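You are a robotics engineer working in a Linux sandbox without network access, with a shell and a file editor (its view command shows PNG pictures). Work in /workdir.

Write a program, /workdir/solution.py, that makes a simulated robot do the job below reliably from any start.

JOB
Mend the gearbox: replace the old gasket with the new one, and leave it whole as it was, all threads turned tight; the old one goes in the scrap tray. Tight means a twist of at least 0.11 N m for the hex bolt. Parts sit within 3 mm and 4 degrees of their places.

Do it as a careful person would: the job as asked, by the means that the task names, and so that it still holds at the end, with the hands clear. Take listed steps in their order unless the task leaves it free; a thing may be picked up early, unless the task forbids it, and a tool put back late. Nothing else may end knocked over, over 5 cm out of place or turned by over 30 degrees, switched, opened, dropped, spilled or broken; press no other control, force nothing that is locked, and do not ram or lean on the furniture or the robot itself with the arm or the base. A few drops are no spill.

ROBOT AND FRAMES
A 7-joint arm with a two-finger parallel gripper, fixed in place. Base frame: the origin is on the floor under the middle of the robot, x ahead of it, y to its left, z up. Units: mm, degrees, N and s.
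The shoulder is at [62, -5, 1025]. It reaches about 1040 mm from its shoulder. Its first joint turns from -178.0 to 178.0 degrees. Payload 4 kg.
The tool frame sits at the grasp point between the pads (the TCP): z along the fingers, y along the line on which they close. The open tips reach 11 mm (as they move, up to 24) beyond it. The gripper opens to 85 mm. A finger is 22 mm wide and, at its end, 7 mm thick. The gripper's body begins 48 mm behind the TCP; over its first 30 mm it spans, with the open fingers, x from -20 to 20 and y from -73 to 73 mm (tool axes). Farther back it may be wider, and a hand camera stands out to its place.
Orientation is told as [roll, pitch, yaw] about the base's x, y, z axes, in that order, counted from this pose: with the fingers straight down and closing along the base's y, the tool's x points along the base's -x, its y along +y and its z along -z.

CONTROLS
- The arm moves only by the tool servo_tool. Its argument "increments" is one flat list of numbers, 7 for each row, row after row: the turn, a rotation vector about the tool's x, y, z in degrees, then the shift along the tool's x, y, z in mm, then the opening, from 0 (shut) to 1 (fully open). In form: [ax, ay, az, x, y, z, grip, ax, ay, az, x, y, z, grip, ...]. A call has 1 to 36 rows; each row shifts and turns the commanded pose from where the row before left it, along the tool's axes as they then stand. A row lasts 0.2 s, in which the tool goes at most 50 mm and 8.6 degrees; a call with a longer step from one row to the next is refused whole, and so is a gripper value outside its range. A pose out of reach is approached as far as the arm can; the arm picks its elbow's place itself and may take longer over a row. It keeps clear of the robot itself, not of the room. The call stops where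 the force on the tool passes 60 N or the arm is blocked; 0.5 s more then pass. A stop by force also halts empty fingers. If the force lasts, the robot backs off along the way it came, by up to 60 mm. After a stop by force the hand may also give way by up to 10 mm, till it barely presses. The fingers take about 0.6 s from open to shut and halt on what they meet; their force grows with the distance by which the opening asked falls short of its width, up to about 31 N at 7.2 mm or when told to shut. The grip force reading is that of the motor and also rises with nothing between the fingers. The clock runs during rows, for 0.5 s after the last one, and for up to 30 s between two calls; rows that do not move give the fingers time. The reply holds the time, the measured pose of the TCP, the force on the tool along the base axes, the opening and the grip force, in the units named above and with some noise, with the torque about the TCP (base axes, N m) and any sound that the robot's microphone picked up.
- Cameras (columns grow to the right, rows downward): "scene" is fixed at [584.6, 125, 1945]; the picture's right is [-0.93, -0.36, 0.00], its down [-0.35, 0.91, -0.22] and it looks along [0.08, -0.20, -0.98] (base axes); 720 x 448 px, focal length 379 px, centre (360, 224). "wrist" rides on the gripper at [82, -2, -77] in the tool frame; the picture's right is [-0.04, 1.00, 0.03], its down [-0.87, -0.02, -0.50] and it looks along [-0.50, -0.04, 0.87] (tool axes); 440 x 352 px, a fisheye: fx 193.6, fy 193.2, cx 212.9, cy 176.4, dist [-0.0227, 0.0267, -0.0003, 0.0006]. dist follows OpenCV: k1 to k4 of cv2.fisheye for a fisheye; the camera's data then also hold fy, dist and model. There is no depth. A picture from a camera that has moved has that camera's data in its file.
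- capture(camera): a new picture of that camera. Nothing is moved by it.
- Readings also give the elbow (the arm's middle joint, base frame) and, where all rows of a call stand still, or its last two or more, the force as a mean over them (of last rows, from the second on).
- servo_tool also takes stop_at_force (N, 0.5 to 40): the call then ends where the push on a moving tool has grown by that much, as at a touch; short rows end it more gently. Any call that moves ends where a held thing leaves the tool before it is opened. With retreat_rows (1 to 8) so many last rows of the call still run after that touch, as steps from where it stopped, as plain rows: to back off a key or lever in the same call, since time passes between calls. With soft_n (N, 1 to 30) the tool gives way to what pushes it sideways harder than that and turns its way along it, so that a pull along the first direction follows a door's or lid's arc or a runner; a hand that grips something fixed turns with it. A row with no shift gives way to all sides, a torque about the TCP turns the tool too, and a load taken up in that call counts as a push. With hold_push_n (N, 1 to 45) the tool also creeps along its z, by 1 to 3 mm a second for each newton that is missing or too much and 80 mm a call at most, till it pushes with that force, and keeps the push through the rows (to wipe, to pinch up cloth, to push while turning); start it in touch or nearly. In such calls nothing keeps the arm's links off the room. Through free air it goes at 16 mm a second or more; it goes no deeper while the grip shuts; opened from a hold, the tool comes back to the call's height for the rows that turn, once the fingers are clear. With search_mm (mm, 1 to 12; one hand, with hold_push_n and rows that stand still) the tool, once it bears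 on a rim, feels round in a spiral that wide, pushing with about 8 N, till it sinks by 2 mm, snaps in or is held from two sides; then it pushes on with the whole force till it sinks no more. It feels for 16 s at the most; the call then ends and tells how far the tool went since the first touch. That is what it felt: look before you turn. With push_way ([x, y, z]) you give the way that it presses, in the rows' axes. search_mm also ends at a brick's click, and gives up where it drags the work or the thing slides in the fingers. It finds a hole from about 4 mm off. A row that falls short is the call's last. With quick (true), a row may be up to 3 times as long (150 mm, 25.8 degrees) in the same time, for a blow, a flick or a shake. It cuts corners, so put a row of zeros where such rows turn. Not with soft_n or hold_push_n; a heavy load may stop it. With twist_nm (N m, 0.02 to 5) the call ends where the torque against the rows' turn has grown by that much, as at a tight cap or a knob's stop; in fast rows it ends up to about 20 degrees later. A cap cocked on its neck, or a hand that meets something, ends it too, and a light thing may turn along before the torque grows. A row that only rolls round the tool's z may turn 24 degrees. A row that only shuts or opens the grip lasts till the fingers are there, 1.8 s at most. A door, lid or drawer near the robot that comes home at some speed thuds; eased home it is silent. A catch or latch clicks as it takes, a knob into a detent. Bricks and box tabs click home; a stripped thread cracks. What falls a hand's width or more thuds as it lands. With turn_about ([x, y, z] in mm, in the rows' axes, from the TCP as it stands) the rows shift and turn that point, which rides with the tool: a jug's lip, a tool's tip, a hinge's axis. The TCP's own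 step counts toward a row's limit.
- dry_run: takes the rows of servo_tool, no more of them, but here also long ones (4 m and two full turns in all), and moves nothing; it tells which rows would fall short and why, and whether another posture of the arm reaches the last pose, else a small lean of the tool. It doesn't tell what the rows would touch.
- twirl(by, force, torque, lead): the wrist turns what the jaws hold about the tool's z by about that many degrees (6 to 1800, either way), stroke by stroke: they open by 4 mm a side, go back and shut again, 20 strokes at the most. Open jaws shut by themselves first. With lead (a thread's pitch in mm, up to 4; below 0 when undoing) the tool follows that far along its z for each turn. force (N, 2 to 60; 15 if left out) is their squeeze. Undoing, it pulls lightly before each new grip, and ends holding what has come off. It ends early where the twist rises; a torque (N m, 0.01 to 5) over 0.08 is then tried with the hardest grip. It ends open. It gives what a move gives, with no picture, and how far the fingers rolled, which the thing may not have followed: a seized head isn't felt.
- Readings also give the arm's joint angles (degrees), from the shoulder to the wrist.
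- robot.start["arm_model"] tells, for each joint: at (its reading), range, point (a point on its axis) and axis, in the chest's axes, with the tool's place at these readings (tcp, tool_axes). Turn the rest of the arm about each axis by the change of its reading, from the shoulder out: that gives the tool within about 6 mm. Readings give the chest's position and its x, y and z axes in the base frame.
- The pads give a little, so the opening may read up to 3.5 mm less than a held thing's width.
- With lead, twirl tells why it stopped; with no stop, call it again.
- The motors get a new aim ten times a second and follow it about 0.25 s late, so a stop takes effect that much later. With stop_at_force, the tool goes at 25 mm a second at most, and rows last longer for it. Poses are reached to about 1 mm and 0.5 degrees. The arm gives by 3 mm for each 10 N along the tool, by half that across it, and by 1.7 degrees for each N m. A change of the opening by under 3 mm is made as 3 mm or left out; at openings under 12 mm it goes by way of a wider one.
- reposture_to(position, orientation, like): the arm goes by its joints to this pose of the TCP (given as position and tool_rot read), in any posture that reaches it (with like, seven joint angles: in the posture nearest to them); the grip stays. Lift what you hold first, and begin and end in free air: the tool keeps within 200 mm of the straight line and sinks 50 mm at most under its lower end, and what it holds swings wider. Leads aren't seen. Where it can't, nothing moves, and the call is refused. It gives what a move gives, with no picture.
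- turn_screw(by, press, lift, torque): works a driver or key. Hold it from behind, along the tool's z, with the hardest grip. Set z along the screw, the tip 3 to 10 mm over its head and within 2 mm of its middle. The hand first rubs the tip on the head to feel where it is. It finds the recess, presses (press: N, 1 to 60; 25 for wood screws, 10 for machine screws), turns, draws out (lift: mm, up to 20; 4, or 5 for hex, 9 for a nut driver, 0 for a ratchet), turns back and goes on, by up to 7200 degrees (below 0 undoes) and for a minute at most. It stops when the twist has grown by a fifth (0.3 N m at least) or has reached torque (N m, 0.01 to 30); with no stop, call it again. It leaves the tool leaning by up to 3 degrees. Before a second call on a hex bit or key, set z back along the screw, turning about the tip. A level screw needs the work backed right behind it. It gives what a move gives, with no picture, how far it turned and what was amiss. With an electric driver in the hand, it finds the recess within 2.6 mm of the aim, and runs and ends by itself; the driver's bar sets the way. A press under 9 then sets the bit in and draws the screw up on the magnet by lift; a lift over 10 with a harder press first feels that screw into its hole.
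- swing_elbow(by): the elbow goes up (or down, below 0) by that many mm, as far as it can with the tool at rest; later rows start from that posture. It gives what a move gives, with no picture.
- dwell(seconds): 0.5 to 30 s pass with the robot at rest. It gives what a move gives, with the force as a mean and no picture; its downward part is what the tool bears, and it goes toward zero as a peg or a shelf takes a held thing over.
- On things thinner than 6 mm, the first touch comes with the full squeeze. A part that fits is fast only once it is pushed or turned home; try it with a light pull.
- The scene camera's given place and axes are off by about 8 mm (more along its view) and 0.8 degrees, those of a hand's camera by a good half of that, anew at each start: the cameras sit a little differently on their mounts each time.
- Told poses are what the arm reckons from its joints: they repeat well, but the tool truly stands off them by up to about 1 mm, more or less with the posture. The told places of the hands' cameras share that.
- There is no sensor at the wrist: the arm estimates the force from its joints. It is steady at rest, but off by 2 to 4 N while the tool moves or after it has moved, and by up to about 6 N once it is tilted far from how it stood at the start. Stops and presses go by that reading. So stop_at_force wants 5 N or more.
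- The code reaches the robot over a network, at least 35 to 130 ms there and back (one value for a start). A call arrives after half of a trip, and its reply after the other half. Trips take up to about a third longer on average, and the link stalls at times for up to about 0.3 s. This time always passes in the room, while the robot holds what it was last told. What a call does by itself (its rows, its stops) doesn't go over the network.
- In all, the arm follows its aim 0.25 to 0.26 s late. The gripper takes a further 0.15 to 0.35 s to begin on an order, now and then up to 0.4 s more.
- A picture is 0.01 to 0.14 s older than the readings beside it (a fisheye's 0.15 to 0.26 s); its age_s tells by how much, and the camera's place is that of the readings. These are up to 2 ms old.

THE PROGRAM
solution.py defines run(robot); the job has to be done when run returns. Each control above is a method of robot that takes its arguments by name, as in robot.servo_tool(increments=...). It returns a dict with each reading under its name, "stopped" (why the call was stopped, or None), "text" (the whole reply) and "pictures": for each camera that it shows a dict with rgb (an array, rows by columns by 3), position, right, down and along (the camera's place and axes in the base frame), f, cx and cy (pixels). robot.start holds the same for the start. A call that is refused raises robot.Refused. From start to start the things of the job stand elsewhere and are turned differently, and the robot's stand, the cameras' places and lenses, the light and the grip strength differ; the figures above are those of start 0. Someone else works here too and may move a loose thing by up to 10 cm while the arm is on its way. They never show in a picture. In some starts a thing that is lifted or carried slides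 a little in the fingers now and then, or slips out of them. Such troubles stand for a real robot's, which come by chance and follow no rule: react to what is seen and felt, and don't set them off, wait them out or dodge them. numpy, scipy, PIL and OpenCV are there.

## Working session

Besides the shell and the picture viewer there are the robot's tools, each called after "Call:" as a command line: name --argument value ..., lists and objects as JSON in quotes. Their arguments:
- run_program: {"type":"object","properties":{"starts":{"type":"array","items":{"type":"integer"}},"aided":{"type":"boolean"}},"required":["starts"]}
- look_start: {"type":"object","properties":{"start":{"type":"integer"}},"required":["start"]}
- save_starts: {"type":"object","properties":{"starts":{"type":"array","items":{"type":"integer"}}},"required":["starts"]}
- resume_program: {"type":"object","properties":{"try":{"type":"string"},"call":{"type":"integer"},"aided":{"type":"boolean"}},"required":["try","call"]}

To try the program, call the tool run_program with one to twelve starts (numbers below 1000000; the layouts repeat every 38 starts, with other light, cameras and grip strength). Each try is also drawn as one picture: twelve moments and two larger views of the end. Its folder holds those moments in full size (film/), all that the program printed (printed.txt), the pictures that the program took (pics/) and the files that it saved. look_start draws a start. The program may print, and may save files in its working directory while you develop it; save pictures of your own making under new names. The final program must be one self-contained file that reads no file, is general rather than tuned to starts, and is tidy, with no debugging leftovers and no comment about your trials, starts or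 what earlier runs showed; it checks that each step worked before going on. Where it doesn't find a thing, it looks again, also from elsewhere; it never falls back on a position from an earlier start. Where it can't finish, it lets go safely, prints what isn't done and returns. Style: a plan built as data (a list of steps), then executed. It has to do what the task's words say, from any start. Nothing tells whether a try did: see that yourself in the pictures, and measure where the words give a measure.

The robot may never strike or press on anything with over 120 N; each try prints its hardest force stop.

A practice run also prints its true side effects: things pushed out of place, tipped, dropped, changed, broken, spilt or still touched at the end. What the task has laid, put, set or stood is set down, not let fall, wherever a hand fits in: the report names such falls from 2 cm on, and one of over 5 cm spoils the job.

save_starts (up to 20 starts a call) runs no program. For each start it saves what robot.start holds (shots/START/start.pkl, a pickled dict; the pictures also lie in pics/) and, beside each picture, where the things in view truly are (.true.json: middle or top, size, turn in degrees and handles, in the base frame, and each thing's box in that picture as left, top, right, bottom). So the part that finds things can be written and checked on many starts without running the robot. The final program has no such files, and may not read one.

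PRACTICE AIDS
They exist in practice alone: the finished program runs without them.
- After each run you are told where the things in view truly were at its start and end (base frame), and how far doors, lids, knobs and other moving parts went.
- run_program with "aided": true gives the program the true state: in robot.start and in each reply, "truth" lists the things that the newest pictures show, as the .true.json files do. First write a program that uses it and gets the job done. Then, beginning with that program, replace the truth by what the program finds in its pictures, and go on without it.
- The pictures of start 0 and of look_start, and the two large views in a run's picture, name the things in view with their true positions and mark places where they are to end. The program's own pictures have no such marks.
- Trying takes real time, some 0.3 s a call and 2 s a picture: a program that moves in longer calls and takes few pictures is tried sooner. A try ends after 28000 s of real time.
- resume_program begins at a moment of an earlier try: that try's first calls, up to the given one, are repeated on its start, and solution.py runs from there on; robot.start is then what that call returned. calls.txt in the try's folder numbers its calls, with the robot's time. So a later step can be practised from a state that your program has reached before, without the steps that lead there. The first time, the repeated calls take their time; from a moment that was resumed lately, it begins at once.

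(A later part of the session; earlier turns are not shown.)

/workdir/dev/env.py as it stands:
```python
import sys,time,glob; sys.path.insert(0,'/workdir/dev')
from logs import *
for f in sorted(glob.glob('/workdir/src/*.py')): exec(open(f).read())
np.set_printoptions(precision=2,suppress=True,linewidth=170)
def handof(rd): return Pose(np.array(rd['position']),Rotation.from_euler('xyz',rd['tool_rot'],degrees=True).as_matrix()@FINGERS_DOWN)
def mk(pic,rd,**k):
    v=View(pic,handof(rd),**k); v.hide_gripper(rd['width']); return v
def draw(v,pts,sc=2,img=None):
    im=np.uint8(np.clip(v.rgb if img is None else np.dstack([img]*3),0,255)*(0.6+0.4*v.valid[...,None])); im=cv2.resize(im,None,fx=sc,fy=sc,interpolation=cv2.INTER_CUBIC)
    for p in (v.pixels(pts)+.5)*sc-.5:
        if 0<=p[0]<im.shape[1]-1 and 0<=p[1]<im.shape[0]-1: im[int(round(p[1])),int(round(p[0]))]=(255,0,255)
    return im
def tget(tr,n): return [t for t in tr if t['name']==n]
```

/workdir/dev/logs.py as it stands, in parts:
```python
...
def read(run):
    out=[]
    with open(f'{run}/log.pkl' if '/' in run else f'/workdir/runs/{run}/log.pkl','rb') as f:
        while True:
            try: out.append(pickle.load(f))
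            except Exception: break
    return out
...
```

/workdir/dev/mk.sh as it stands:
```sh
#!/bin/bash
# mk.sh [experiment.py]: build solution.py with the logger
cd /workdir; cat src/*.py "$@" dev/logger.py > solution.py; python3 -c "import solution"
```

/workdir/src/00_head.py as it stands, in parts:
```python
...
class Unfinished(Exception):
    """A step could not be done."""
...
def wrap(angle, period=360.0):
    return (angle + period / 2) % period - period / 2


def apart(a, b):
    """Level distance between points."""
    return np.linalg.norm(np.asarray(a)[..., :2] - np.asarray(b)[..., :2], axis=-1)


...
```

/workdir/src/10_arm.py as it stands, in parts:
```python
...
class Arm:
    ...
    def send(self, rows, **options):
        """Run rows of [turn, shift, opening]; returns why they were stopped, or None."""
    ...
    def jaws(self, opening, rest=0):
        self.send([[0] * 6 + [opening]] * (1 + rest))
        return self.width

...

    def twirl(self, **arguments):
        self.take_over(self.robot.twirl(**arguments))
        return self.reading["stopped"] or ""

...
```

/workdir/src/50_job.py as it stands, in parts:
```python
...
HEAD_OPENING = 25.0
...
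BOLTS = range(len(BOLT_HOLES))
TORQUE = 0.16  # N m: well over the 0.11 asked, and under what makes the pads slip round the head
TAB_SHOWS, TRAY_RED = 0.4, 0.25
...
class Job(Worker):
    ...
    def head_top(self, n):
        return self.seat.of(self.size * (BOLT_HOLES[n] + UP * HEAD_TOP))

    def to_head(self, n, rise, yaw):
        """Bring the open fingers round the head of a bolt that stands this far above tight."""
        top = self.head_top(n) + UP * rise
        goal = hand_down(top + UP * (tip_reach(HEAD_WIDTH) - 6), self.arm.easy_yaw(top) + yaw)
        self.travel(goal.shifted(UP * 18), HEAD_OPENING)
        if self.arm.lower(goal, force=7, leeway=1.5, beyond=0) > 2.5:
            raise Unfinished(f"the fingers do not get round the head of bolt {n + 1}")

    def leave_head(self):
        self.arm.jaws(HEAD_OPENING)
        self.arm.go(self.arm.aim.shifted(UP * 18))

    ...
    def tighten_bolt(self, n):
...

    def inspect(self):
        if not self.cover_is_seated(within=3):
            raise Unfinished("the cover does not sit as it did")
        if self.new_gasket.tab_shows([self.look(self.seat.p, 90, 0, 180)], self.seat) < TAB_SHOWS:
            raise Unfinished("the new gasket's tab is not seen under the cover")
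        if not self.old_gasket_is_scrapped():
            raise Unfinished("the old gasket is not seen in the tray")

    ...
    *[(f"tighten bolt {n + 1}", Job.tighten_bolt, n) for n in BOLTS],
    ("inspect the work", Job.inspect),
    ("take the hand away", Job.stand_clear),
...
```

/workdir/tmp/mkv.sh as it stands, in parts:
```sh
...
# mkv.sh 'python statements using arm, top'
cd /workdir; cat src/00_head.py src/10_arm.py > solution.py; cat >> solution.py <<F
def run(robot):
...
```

Call:
run_program --starts '[79,49,91,88,53]' --aided true

```text
start 79: the program ran to its end; ended at 375 s after 113 calls; force stops 0; side effects: none; picture: runs/073_start79/film.png
truly, at the start (base frame, mm): new gasket middle [697.0, 229.0, 813.0], turned -120.0 degrees; side cover middle [670.0, -109.0, 871.0], turned -91.0 degrees; hex bolt middle [710.0, -47.0, 863.0], turned -91.0 degrees; hex bolt middle [626.0, -45.0, 863.0], turned -91.0 degrees; hex bolt middle [702.0, -163.0, 865.0], turned -132.0 degrees; hex bolt middle [628.0, -161.0, 863.0], turned -91.0 degrees; old gasket middle [658.0, -109.0, 850.0], turned -91.0 degrees; scrap top [666.0, -341.0, 800.0], turned -82.0 degrees; bolt block middle [715.0, 79.0, 815.0], turned -48.0 degrees
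truly, at the end (base frame, mm): new gasket middle [697.0, 229.0, 813.0], turned -120.0 degrees; side cover middle [670.0, -109.0, 871.0], turned -91.0 degrees; hex bolt middle [710.0, -47.0, 863.0], turned -96.0 degrees; hex bolt middle [626.0, -45.0, 863.0], turned -95.0 degrees; hex bolt middle [702.0, -163.0, 863.0], turned -102.0 degrees; hex bolt middle [628.0, -161.0, 863.0], turned -96.0 degrees; old gasket middle [658.0, -109.0, 850.0], turned -91.0 degrees; scrap top [666.0, -341.0, 800.0], turned -82.0 degrees; bolt block middle [715.0, 79.0, 815.0], turned -48.0 degrees
truly, parts that move: fuel tap turns from 0 (shut) to 60 (open) degrees: 0.1 at the start, 0.1 to 0.1 on the way, 0.1 at the end; choke lever turns from 0 (shut) to 45 (open) degrees: -0 at the start, -0 to -0 on the way, -0 at the end; throttle lever turns from 0 (shut) to 30 (open) degrees: 0 at the start, 0 to 0 on the way, 0 at the end
F24 0 0.06:2 0.11:4 0.16:4 wring:5 wring:5
F24 0 0.06:2 0.11:4 0.16:4 wring:5 wring:5
F24 41 0.06:3 0.11:8 0.16:10 wring:10 wring:11
F24 0 0.06:1 0.11:3 0.16:3 wring:4 wring:4
The gearbox is mended.

start 49: the program ran to its end; ended at 431 s after 113 calls; force stops 0; side effects: none; picture: runs/073_start49/film.png
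truly, at the start (base frame, mm): new gasket middle [719.0, 204.0, 808.0], turned -133.0 degrees; side cover middle [667.0, -149.0, 864.0], turned -92.0 degrees; hex bolt middle [625.0, -85.0, 858.0], turned 32.0 degrees; hex bolt middle [699.0, -203.0, 858.0], turned 11.0 degrees; hex bolt middle [627.0, -200.0, 858.0], turned 89.0 degrees; old gasket middle [656.0, -149.0, 843.0], turned -92.0 degrees; scrap top [712.0, -383.0, 794.0], turned -72.0 degrees; scrap tray middle [712.0, -383.0, 805.0], turned -72.0 degrees
truly, at the end (base frame, mm): new gasket middle [719.0, 204.0, 808.0], turned -133.0 degrees; side cover middle [667.0, -149.0, 864.0], turned -92.0 degrees; hex bolt middle [707.0, -88.0, 856.0], turned -96.0 degrees; hex bolt middle [625.0, -85.0, 856.0], turned -101.0 degrees; hex bolt middle [699.0, -203.0, 856.0], turned -102.0 degrees; hex bolt middle [627.0, -200.0, 856.0], turned -99.0 degrees; old gasket middle [656.0, -149.0, 843.0], turned -92.0 degrees; scrap top [712.0, -383.0, 794.0], turned -72.0 degrees; bolt block middle [639.0, 35.0, 806.0], turned -68.0 degrees
truly, parts that move: fuel tap turns from 0 (shut) to 60 (open) degrees: 0.1 at the start, 0.1 to 0.1 on the way, 0.1 at the end; choke lever turns from 0 (shut) to 45 (open) degrees: -0 at the start, -0 to -0 on the way, -0 at the end; throttle lever turns from 0 (shut) to 30 (open) degrees: 0 at the start, 0 to 0 on the way, 0 at the end
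F25 0 0.06:-5 0.11:-1 0.16:3 wring:3 wring:4
F25 179 0.06:-13 0.11:-6 0.16:3 wring:6 wring:7
F25 -103 0.06:-4 0.11:5 0.16:9 wring:10 wring:10
F25 -124 0.06:1 0.11:6 0.16:9 wring:9 wring:9
The gearbox is mended.

start 91: the program ran to its end; ended at 373 s after 113 calls; force stops 0; side effects: none; picture: runs/073_start91/film.png
truly, at the start (base frame, mm): new gasket middle [659.0, 249.0, 816.0], turned 63.0 degrees; side cover middle [639.0, -63.0, 877.0], turned -87.0 degrees; hex bolt middle [676.0, 4.0, 869.0], turned -87.0 degrees; hex bolt middle [590.0, 0.0, 869.0], turned -87.0 degrees; hex bolt middle [676.0, -116.0, 869.0], turned 124.0 degrees; hex bolt middle [600.0, -120.0, 870.0], turned -162.0 degrees; old gasket middle [627.0, -64.0, 855.0], turned -87.0 degrees; scrap top [687.0, -301.0, 804.0], turned -80.0 degrees; bolt block middle [601.0, 102.0, 818.0], turned -108.0 degrees
truly, at the end (base frame, mm): new gasket middle [659.0, 249.0, 816.0], turned 63.0 degrees; side cover middle [639.0, -63.0, 877.0], turned -87.0 degrees; hex bolt middle [676.0, 4.0, 869.0], turned -96.0 degrees; hex bolt middle [590.0, 0.0, 869.0], turned -98.0 degrees; hex bolt middle [676.0, -116.0, 869.0], turned -101.0 degrees; hex bolt middle [600.0, -120.0, 869.0], turned -98.0 degrees; old gasket middle [627.0, -64.0, 855.0], turned -87.0 degrees; scrap top [687.0, -301.0, 804.0], turned -80.0 degrees; bolt block middle [601.0, 102.0, 818.0], turned -108.0 degrees; gasket rest middle [638.0, 244.0, 807.0], turned -119.0 degrees
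truly, parts that move: choke lever turns from 0 (shut) to 45 (open) degrees: -0 at the start, -0 to -0 on the way, -0 at the end; fuel tap turns from 0 (shut) to 60 (open) degrees: 0.1 at the start, 0.1 to 0.1 on the way, 0.1 at the end; throttle lever turns from 0 (shut) to 30 (open) degrees: 0 at the start, 0 to 0 on the way, 0 at the end; ignition switch turns from 0 (shut) to 90 (open) degrees: 0 at the start, 0 to 0 on the way, 0 at the end
F31 0 0.06:2 0.11:4 0.16:7 wring:8 wring:9
F30 75 0.06:-12 0.11:-4 0.16?:4 wring:11 wring:11
F31 149 0.06:11 0.11:13 0.16:14 wring:14 wring:14
F31 0 0.06:3 0.11:6 0.16:10 wring:11 wring:11
The gearbox is mended.

start 88: the program ran to its end; ended at 358 s after 113 calls; force stops 0; side effects: none; picture: runs/073_start88/film.png
truly, at the start (base frame, mm): new gasket middle [722.0, 204.0, 817.0], turned -94.0 degrees; side cover middle [709.0, -84.0, 874.0], turned -88.0 degrees; hex bolt middle [746.0, -20.0, 866.0], turned -88.0 degrees; hex bolt middle [662.0, -22.0, 866.0], turned -88.0 degrees; hex bolt middle [744.0, -136.0, 867.0], turned 3.0 degrees; hex bolt middle [670.0, -138.0, 866.0], turned -88.0 degrees; old gasket middle [697.0, -85.0, 853.0], turned -88.0 degrees; scrap top [745.0, -319.0, 803.0], turned -79.0 degrees
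truly, at the end (base frame, mm): new gasket middle [722.0, 204.0, 817.0], turned -94.0 degrees; side cover middle [709.0, -84.0, 874.0], turned -88.0 degrees; hex bolt middle [746.0, -20.0, 866.0], turned -98.0 degrees; hex bolt middle [662.0, -22.0, 866.0], turned -97.0 degrees; hex bolt middle [744.0, -136.0, 866.0], turned -104.0 degrees; hex bolt middle [670.0, -138.0, 866.0], turned -99.0 degrees; old gasket middle [697.0, -85.0, 853.0], turned -88.0 degrees; scrap top [745.0, -319.0, 803.0], turned -79.0 degrees; bolt block middle [685.0, 41.0, 813.0], turned -89.0 degrees
truly, parts that move: fuel tap turns from 0 (shut) to 60 (open) degrees: 0.1 at the start, 0.1 to 0.1 on the way, 0.1 at the end; choke lever turns from 0 (shut) to 45 (open) degrees: -0 at the start, -0 to -0 on the way, -0 at the end; throttle lever turns from 0 (shut) to 30 (open) degrees: 0 at the start, 0 to 0 on the way, 0 at the end; ignition switch turns from 0 (shut) to 90 (open) degrees: 0 at the start, 0 to 0 on the way, 0 at the end
F34 0 0.06:-4 0.11:-1 0.16:4 wring:10 wring:10
F36 0 0.06:1 0.11:4 0.16:9 wring:11 wring:11
F34 -91 0.06:6 0.11:9 0.16:13 wring:15 wring:16
F35 0 0.06:-7 0.11:-1 0.16:4 wring:9 wring:9
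The gearbox is mended.

start 53: the program ran to its end; ended at 371 s after 113 calls; force stops 0; side effects: none; picture: runs/073_start53/film.png
truly, at the start (base frame, mm): new gasket middle [659.0, 249.0, 816.0], turned 63.0 degrees; side cover middle [639.0, -63.0, 877.0], turned -87.0 degrees; hex bolt middle [676.0, 4.0, 869.0], turned -87.0 degrees; hex bolt middle [590.0, 0.0, 869.0], turned -87.0 degrees; hex bolt middle [676.0, -116.0, 869.0], turned 124.0 degrees; hex bolt middle [600.0, -120.0, 870.0], turned -162.0 degrees; old gasket middle [627.0, -64.0, 855.0], turned -87.0 degrees; scrap top [687.0, -301.0, 804.0], turned -80.0 degrees; bolt block middle [601.0, 102.0, 818.0], turned -108.0 degrees; scrap tray middle [687.0, -301.0, 815.0], turned -80.0 degrees
truly, at the end (base frame, mm): new gasket middle [659.0, 249.0, 816.0], turned 63.0 degrees; side cover middle [639.0, -63.0, 877.0], turned -87.0 degrees; hex bolt middle [676.0, 4.0, 869.0], turned -102.0 degrees; hex bolt middle [590.0, 0.0, 869.0], turned -105.0 degrees; hex bolt middle [676.0, -116.0, 869.0], turned -108.0 degrees; hex bolt middle [600.0, -120.0, 869.0], turned -105.0 degrees; old gasket middle [627.0, -64.0, 855.0], turned -87.0 degrees; scrap top [687.0, -301.0, 804.0], turned -80.0 degrees; bolt block middle [601.0, 102.0, 818.0], turned -108.0 degrees; gasket rest middle [638.0, 244.0, 807.0], turned -119.0 degrees
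truly, parts that move: choke lever turns from 0 (shut) to 45 (open) degrees: -0 at the start, -0 to -0 on the way, -0 at the end; fuel tap turns from 0 (shut) to 60 (open) degrees: 0.1 at the start, 0.1 to 0.1 on the way, 0.1 at the end; throttle lever turns from 0 (shut) to 30 (open) degrees: 0 at the start, 0 to 0 on the way, 0 at the end; ignition switch turns from 0 (shut) to 90 (open) degrees: 0 at the start, 0 to 0 on the way, 0 at the end
F45 0 0.06:-7 0.11:-4 0.16:1 wring:15 wring:15
F44 75 0.06:-11 0.11:-2 0.16:-10 wring:18 wring:19
F45 149 0.06:5 0.11:5 0.16:9 wring:21 wring:21
F45 0 0.06:-2 0.11:1 0.16:9 wring:17 wring:18
The gearbox is mended.
```

```bash
cd /workdir && python3 - <<'F'
def sub(f,a,b):
    s=open(f).read(); assert s.count(a)==1,(f,a); open(f,'w').write(s.replace(a,b))
sub('src/10_arm.py','''    def twirl(self, **arguments):''','''    def wring(self, opening):
        """Turn a bolt on with the hardest grip and let go on the move, since a new grip can turn it back.

        Returns whether it stood fast: its corners then prise the jaws apart as the pads ride round them.
        """
        widths = [self.jaws(0)]
        for _ in range(6):
            self.send([[0, 0, 7.5, 0, 0, 0, 0]] * 2)
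            widths.append(self.width)
        stopped = self.send([[0, 0, 7.5, 0, 0, 0, grip] for grip in [0] * 12 + [opening] * 4])
        return not stopped and np.max(widths - np.minimum.accumulate(widths)) > 0.6

    def twirl(self, **arguments):''')
J='src/50_job.py'
sub(J,'TORQUE = 0.16  # N m: well over the 0.11 asked, and under what makes the pads slip round the head','TORQUE = 0.13  # N m: over the 0.11 asked, and under what makes the pads ride round the head')
sub(J,'''    def inspect(self):''','''    def wring_bolt(self, n):
        self.to_head(n, 0, 100)
        fast = self.arm.wring(HEAD_OPENING)
        self.leave_head()
        if not fast:
            raise Unfinished(f"bolt {n + 1} still turns")

    def inspect(self):''')
sub(J,'''    ("inspect the work"''','''    *[(f"give bolt {n + 1} its last turn", Job.wring_bolt, n) for n in BOLTS],
    ("inspect the work"''')
F
cat > tmp/x_tq2.py <<'F'


def _probe(job,n):
    arm=job.arm; c=job.head_top(n)
    def yaw():
        tr=arm.robot.capture(camera='wrist')['truth']
        y=[t['yaw'] for t in tr if t['name']=='hex bolt' and apart(t['centre'],c)<5]; k=[t['yaw'] for t in tr if t['name']=='side cover']
        return int(wrap(k[0]-y[0])) if y and k else None
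    job.tighten_bolt(n); out=[yaw()]
    for k in range(3):
        ws=[]; send=arm.send
        def spy(*a,**kw):
            r=send(*a,**kw); ws.append((arm.width,arm.reading['gripper_force'])); return r
        job.to_head(n,0,100+20*k); arm.send=spy; ok=arm.wring(25); del arm.send; job.leave_head()
        w=np.array(ws)[:7,0]
        out.append('%s%s(%.1f)'%(yaw(),'' if ok else 'NO',np.max(w-np.minimum.accumulate(w))))
    print('F%.0f'%ws[2][1],*out,end=' | ')
PLAN=PLAN[:4]+[('probe',_probe,n) for n in BOLTS]+PLAN[-1:]
F
dev/mk.sh tmp/x_tq2.py; cat > tmp/t45.py <<'F'
exec(open('/workdir/dev/env.py').read())
import os,collections,re
c=collections.Counter()
for d in sorted(glob.glob('/workdir/runs/%s_*'%sys.argv[1])):
    for n,kw,r in read(d):
        if n not in('mark','note','start'):
            for l in r['text'].split('\n'):
                if re.search('crack|thud|click|sound|heard|strip',l): c[(d[14:],n,l[:80])]+=1
print(c)
F
python3 tmp/t45.py 073;  python3 tmp/t45.py 070
```

```text
Counter()
Counter()
```

Call:
run_program --starts '[79,49,53,80,83]' --aided true

```text
start 79: the program ran to its end; ended at 491 s after 225 calls; force stops 0; side effects: none; picture: runs/074_start79/film.png
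truly, at the start (base frame, mm): new gasket middle [697.0, 229.0, 813.0], turned -120.0 degrees; side cover middle [670.0, -109.0, 871.0], turned -91.0 degrees; hex bolt middle [710.0, -47.0, 863.0], turned -91.0 degrees; hex bolt middle [626.0, -45.0, 863.0], turned -91.0 degrees; hex bolt middle [702.0, -163.0, 865.0], turned -132.0 degrees; hex bolt middle [628.0, -161.0, 863.0], turned -91.0 degrees; old gasket middle [658.0, -109.0, 850.0], turned -91.0 degrees; scrap top [666.0, -341.0, 800.0], turned -82.0 degrees; bolt block middle [715.0, 79.0, 815.0], turned -48.0 degrees
truly, at the end (base frame, mm): new gasket middle [697.0, 229.0, 813.0], turned -120.0 degrees; side cover middle [670.0, -109.0, 871.0], turned -91.0 degrees; hex bolt middle [710.0, -47.0, 863.0], turned -100.0 degrees; hex bolt middle [626.0, -45.0, 863.0], turned -97.0 degrees; hex bolt middle [702.0, -163.0, 863.0], turned -103.0 degrees; hex bolt middle [628.0, -161.0, 863.0], turned -101.0 degrees; old gasket middle [658.0, -109.0, 850.0], turned -91.0 degrees; scrap top [666.0, -341.0, 800.0], turned -82.0 degrees; bolt block middle [715.0, 79.0, 815.0], turned -48.0 degrees
truly, parts that move: fuel tap turns from 0 (shut) to 60 (open) degrees: 0.1 at the start, 0.1 to 0.1 on the way, 0.1 at the end; choke lever turns from 0 (shut) to 45 (open) degrees: -0 at the start, -0 to -0 on the way, -0 at the end; throttle lever turns from 0 (shut) to 30 (open) degrees: 0 at the start, 0 to 0 on the way, 0 at the end
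F24 7 8(1.7) 8(1.3) 9(1.3) | F23 9 9(1.3) 10(1.3) 10(1.7) | F24 10 11(0.7) 12(1.7) 12(1.3) | F23 3 4(1.3) 5(1.7) 6(0.7) | The gearbox is mended.

start 49: the program ran to its end; ended at 543 s after 225 calls; force stops 0; side effects: none; picture: runs/074_start49/film.png
truly, at the start (base frame, mm): new gasket middle [719.0, 204.0, 808.0], turned -133.0 degrees; side cover middle [667.0, -149.0, 864.0], turned -92.0 degrees; hex bolt middle [625.0, -85.0, 858.0], turned 32.0 degrees; hex bolt middle [699.0, -203.0, 858.0], turned 11.0 degrees; hex bolt middle [627.0, -200.0, 858.0], turned 89.0 degrees; old gasket middle [656.0, -149.0, 843.0], turned -92.0 degrees; scrap top [712.0, -383.0, 794.0], turned -72.0 degrees; scrap tray middle [712.0, -383.0, 805.0], turned -72.0 degrees
truly, at the end (base frame, mm): new gasket middle [719.0, 204.0, 808.0], turned -133.0 degrees; side cover middle [667.0, -149.0, 864.0], turned -92.0 degrees; hex bolt middle [707.0, -88.0, 856.0], turned -102.0 degrees; hex bolt middle [625.0, -85.0, 856.0], turned -103.0 degrees; hex bolt middle [699.0, -203.0, 856.0], turned -103.0 degrees; hex bolt middle [627.0, -200.0, 856.0], turned -99.0 degrees; old gasket middle [656.0, -149.0, 843.0], turned -92.0 degrees; scrap top [712.0, -383.0, 794.0], turned -72.0 degrees; bolt block middle [639.0, 35.0, 806.0], turned -68.0 degrees
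truly, parts that move: fuel tap turns from 0 (shut) to 60 (open) degrees: 0.1 at the start, 0.1 to 0.1 on the way, 0.1 at the end; choke lever turns from 0 (shut) to 45 (open) degrees: -0 at the start, -0 to -0 on the way, -0 at the end; throttle lever turns from 0 (shut) to 30 (open) degrees: 0 at the start, 0 to 0 on the way, 0 at the end
F25 8 9(1.7) 9(1.7) 10(1.3) | F25 -1 6(1.7) 7(1.7) 7(1.3) | F25 5 10(2.0) 10(1.3) 11(2.0) | F25 8 10(1.7) 10(1.7) 11(1.3) | The gearbox is mended.

start 53: the program ran to its end; ended at 495 s after 225 calls; force stops 0; side effects: none; picture: runs/074_start53/film.png
truly, at the start (base frame, mm): new gasket middle [659.0, 249.0, 816.0], turned 63.0 degrees; side cover middle [639.0, -63.0, 877.0], turned -87.0 degrees; hex bolt middle [676.0, 4.0, 869.0], turned -87.0 degrees; hex bolt middle [590.0, 0.0, 869.0], turned -87.0 degrees; hex bolt middle [676.0, -116.0, 869.0], turned 124.0 degrees; hex bolt middle [600.0, -120.0, 870.0], turned -162.0 degrees; old gasket middle [627.0, -64.0, 855.0], turned -87.0 degrees; scrap top [687.0, -301.0, 804.0], turned -80.0 degrees; bolt block middle [601.0, 102.0, 818.0], turned -108.0 degrees; scrap tray middle [687.0, -301.0, 815.0], turned -80.0 degrees
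truly, at the end (base frame, mm): new gasket middle [659.0, 249.0, 816.0], turned 63.0 degrees; side cover middle [639.0, -63.0, 877.0], turned -87.0 degrees; hex bolt middle [676.0, 4.0, 869.0], turned -104.0 degrees; hex bolt middle [590.0, 0.0, 869.0], turned -107.0 degrees; hex bolt middle [676.0, -116.0, 869.0], turned -111.0 degrees; hex bolt middle [600.0, -120.0, 869.0], turned -108.0 degrees; old gasket middle [627.0, -64.0, 855.0], turned -87.0 degrees; scrap top [687.0, -301.0, 804.0], turned -80.0 degrees; bolt block middle [601.0, 102.0, 818.0], turned -108.0 degrees; gasket rest middle [638.0, 244.0, 807.0], turned -119.0 degrees
truly, parts that move: choke lever turns from 0 (shut) to 45 (open) degrees: -0 at the start, -0 to -0 on the way, -0 at the end; fuel tap turns from 0 (shut) to 60 (open) degrees: 0.1 at the start, 0.1 to 0.1 on the way, 0.1 at the end; throttle lever turns from 0 (shut) to 30 (open) degrees: 0 at the start, 0 to 0 on the way, 0 at the end; ignition switch turns from 0 (shut) to 90 (open) degrees: 0 at the start, 0 to 0 on the way, 0 at the end
F45 -7 15(1.7) 16(1.7) 17(1.2) | F44 -4 19(1.2) 20(1.7) 21(1.2) | F45 18 22(1.7) 23(1.2) 24(1.7) | F45 3 18(1.7) 19(1.7) 20(1.2) | The gearbox is mended.

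start 80: the program ran to its end; ended at 548 s after 225 calls; force stops 0; side effects: none; picture: runs/074_start80/film.png
truly, at the start (base frame, mm): new gasket middle [671.0, 261.0, 818.0], turned -61.0 degrees; side cover middle [620.0, -60.0, 877.0], turned -95.0 degrees; hex bolt middle [666.0, 2.0, 871.0], turned 11.0 degrees; hex bolt middle [579.0, 10.0, 871.0], turned 168.0 degrees; hex bolt middle [649.0, -118.0, 869.0], turned -95.0 degrees; hex bolt middle [573.0, -111.0, 870.0], turned -37.0 degrees; old gasket middle [607.0, -59.0, 855.0], turned -95.0 degrees; scrap top [602.0, -292.0, 803.0], turned -109.0 degrees; bolt block middle [612.0, 119.0, 815.0], turned -129.0 degrees
truly, at the end (base frame, mm): new gasket middle [671.0, 261.0, 818.0], turned -61.0 degrees; side cover middle [620.0, -60.0, 877.0], turned -95.0 degrees; hex bolt middle [666.0, 2.0, 869.0], turned -116.0 degrees; hex bolt middle [579.0, 10.0, 869.0], turned -118.0 degrees; hex bolt middle [649.0, -118.0, 869.0], turned -116.0 degrees; hex bolt middle [573.0, -111.0, 869.0], turned -115.0 degrees; old gasket middle [607.0, -59.0, 855.0], turned -95.0 degrees; scrap top [602.0, -292.0, 803.0], turned -109.0 degrees; bolt block middle [612.0, 119.0, 815.0], turned -129.0 degrees; scrap tray middle [602.0, -292.0, 814.0], turned -109.0 degrees
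truly, parts that move: choke lever turns from 0 (shut) to 45 (open) degrees: -0 at the start, -0 to -0 on the way, -0 at the end; fuel tap turns from 0 (shut) to 60 (open) degrees: 0.1 at the start, 0.1 to 0.1 on the way, 0.1 at the end; throttle lever turns from 0 (shut) to 30 (open) degrees: 0 at the start, 0 to 0 on the way, 0 at the end
F44 5 19(1.5) 20(1.5) 21(2.0) | F44 -2 18(2.0) 19(1.5) 21(2.0) | F44 11 19(1.7) 20(2.0) 21(1.5) | F43 10 20(2.0) 21(1.5) 23(1.5) | The gearbox is mended.

start 83: the program ran to its end; ended at 468 s after 225 calls; force stops 0; side effects: none; picture: runs/074_start83/film.png
truly, at the start (base frame, mm): new gasket middle [710.0, 326.0, 809.0], turned -97.0 degrees; side cover middle [674.0, 1.0, 866.0], turned -94.0 degrees; hex bolt middle [718.0, 63.0, 858.0], turned -94.0 degrees; hex bolt middle [634.0, 68.0, 858.0], turned -94.0 degrees; hex bolt middle [705.0, -55.0, 859.0], turned 88.0 degrees; hex bolt middle [631.0, -50.0, 859.0], turned -94.0 degrees; old gasket middle [663.0, 2.0, 845.0], turned -94.0 degrees; scrap top [746.0, -235.0, 795.0], turned -50.0 degrees
truly, at the end (base frame, mm): new gasket middle [710.0, 326.0, 809.0], turned -97.0 degrees; side cover middle [674.0, 1.0, 866.0], turned -94.0 degrees; hex bolt middle [718.0, 63.0, 858.0], turned -111.0 degrees; hex bolt middle [634.0, 68.0, 858.0], turned -111.0 degrees; hex bolt middle [705.0, -55.0, 858.0], turned -116.0 degrees; hex bolt middle [631.0, -50.0, 858.0], turned -112.0 degrees; old gasket middle [663.0, 2.0, 845.0], turned -94.0 degrees; scrap top [746.0, -235.0, 795.0], turned -50.0 degrees; bolt block middle [731.0, 157.0, 806.0], turned -110.0 degrees
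truly, parts that move: fuel tap turns from 0 (shut) to 60 (open) degrees: 0.1 at the start, 0.1 to 0.1 on the way, 0.1 at the end; choke lever turns from 0 (shut) to 45 (open) degrees: -0 at the start, -0 to -0 on the way, -0 at the end; throttle lever turns from 0 (shut) to 30 (open) degrees: 0 at the start, 0 to 0 on the way, 0 at the end
F43 5 15(1.5) 17(1.5) 18(1.9) | F42 -5 16(1.9) 17(1.9) 18(1.1) | F42 5 19(1.9) 20(1.5) 22(1.5) | F43 8 15(1.9) 16(1.5) 17(1.9) | The gearbox is mended.
```

```bash
cd /workdir && python3 tmp/t45.py 074 && cat src/*.py > solution.py && python3 -c "import solution" && cp solution.py final_v2.py && diff final_v1.py solution.py; grep -c -E 'truth|pickle|_Log|_probe' solution.py
```

```text
Counter()
283a284,295
>     def wring(self, opening):
>         """Turn a bolt on with the hardest grip and let go on the move, since a new grip can turn it back.
> 
>         Returns whether it stood fast: its corners then prise the jaws apart as the pads ride round them.
>         """
>         widths = [self.jaws(0)]
>         for _ in range(6):
>             self.send([[0, 0, 7.5, 0, 0, 0, 0]] * 2)
>             widths.append(self.width)
>         stopped = self.send([[0, 0, 7.5, 0, 0, 0, grip] for grip in [0] * 12 + [opening] * 4])
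>         return not stopped and np.max(widths - np.minimum.accumulate(widths)) > 0.6
> 
961c973
< TORQUE = 0.16  # N m: well over the 0.11 asked, and under what makes the pads slip round the head
---
> TORQUE = 0.13  # N m: over the 0.11 asked, and under what makes the pads ride round the head
1283a1296,1302
>     def wring_bolt(self, n):
>         self.to_head(n, 0, 100)
>         fast = self.arm.wring(HEAD_OPENING)
>         self.leave_head()
>         if not fast:
>             raise Unfinished(f"bolt {n + 1} still turns")
> 
1308a1328
>     *[(f"give bolt {n + 1} its last turn", Job.wring_bolt, n) for n in BOLTS],
0
```

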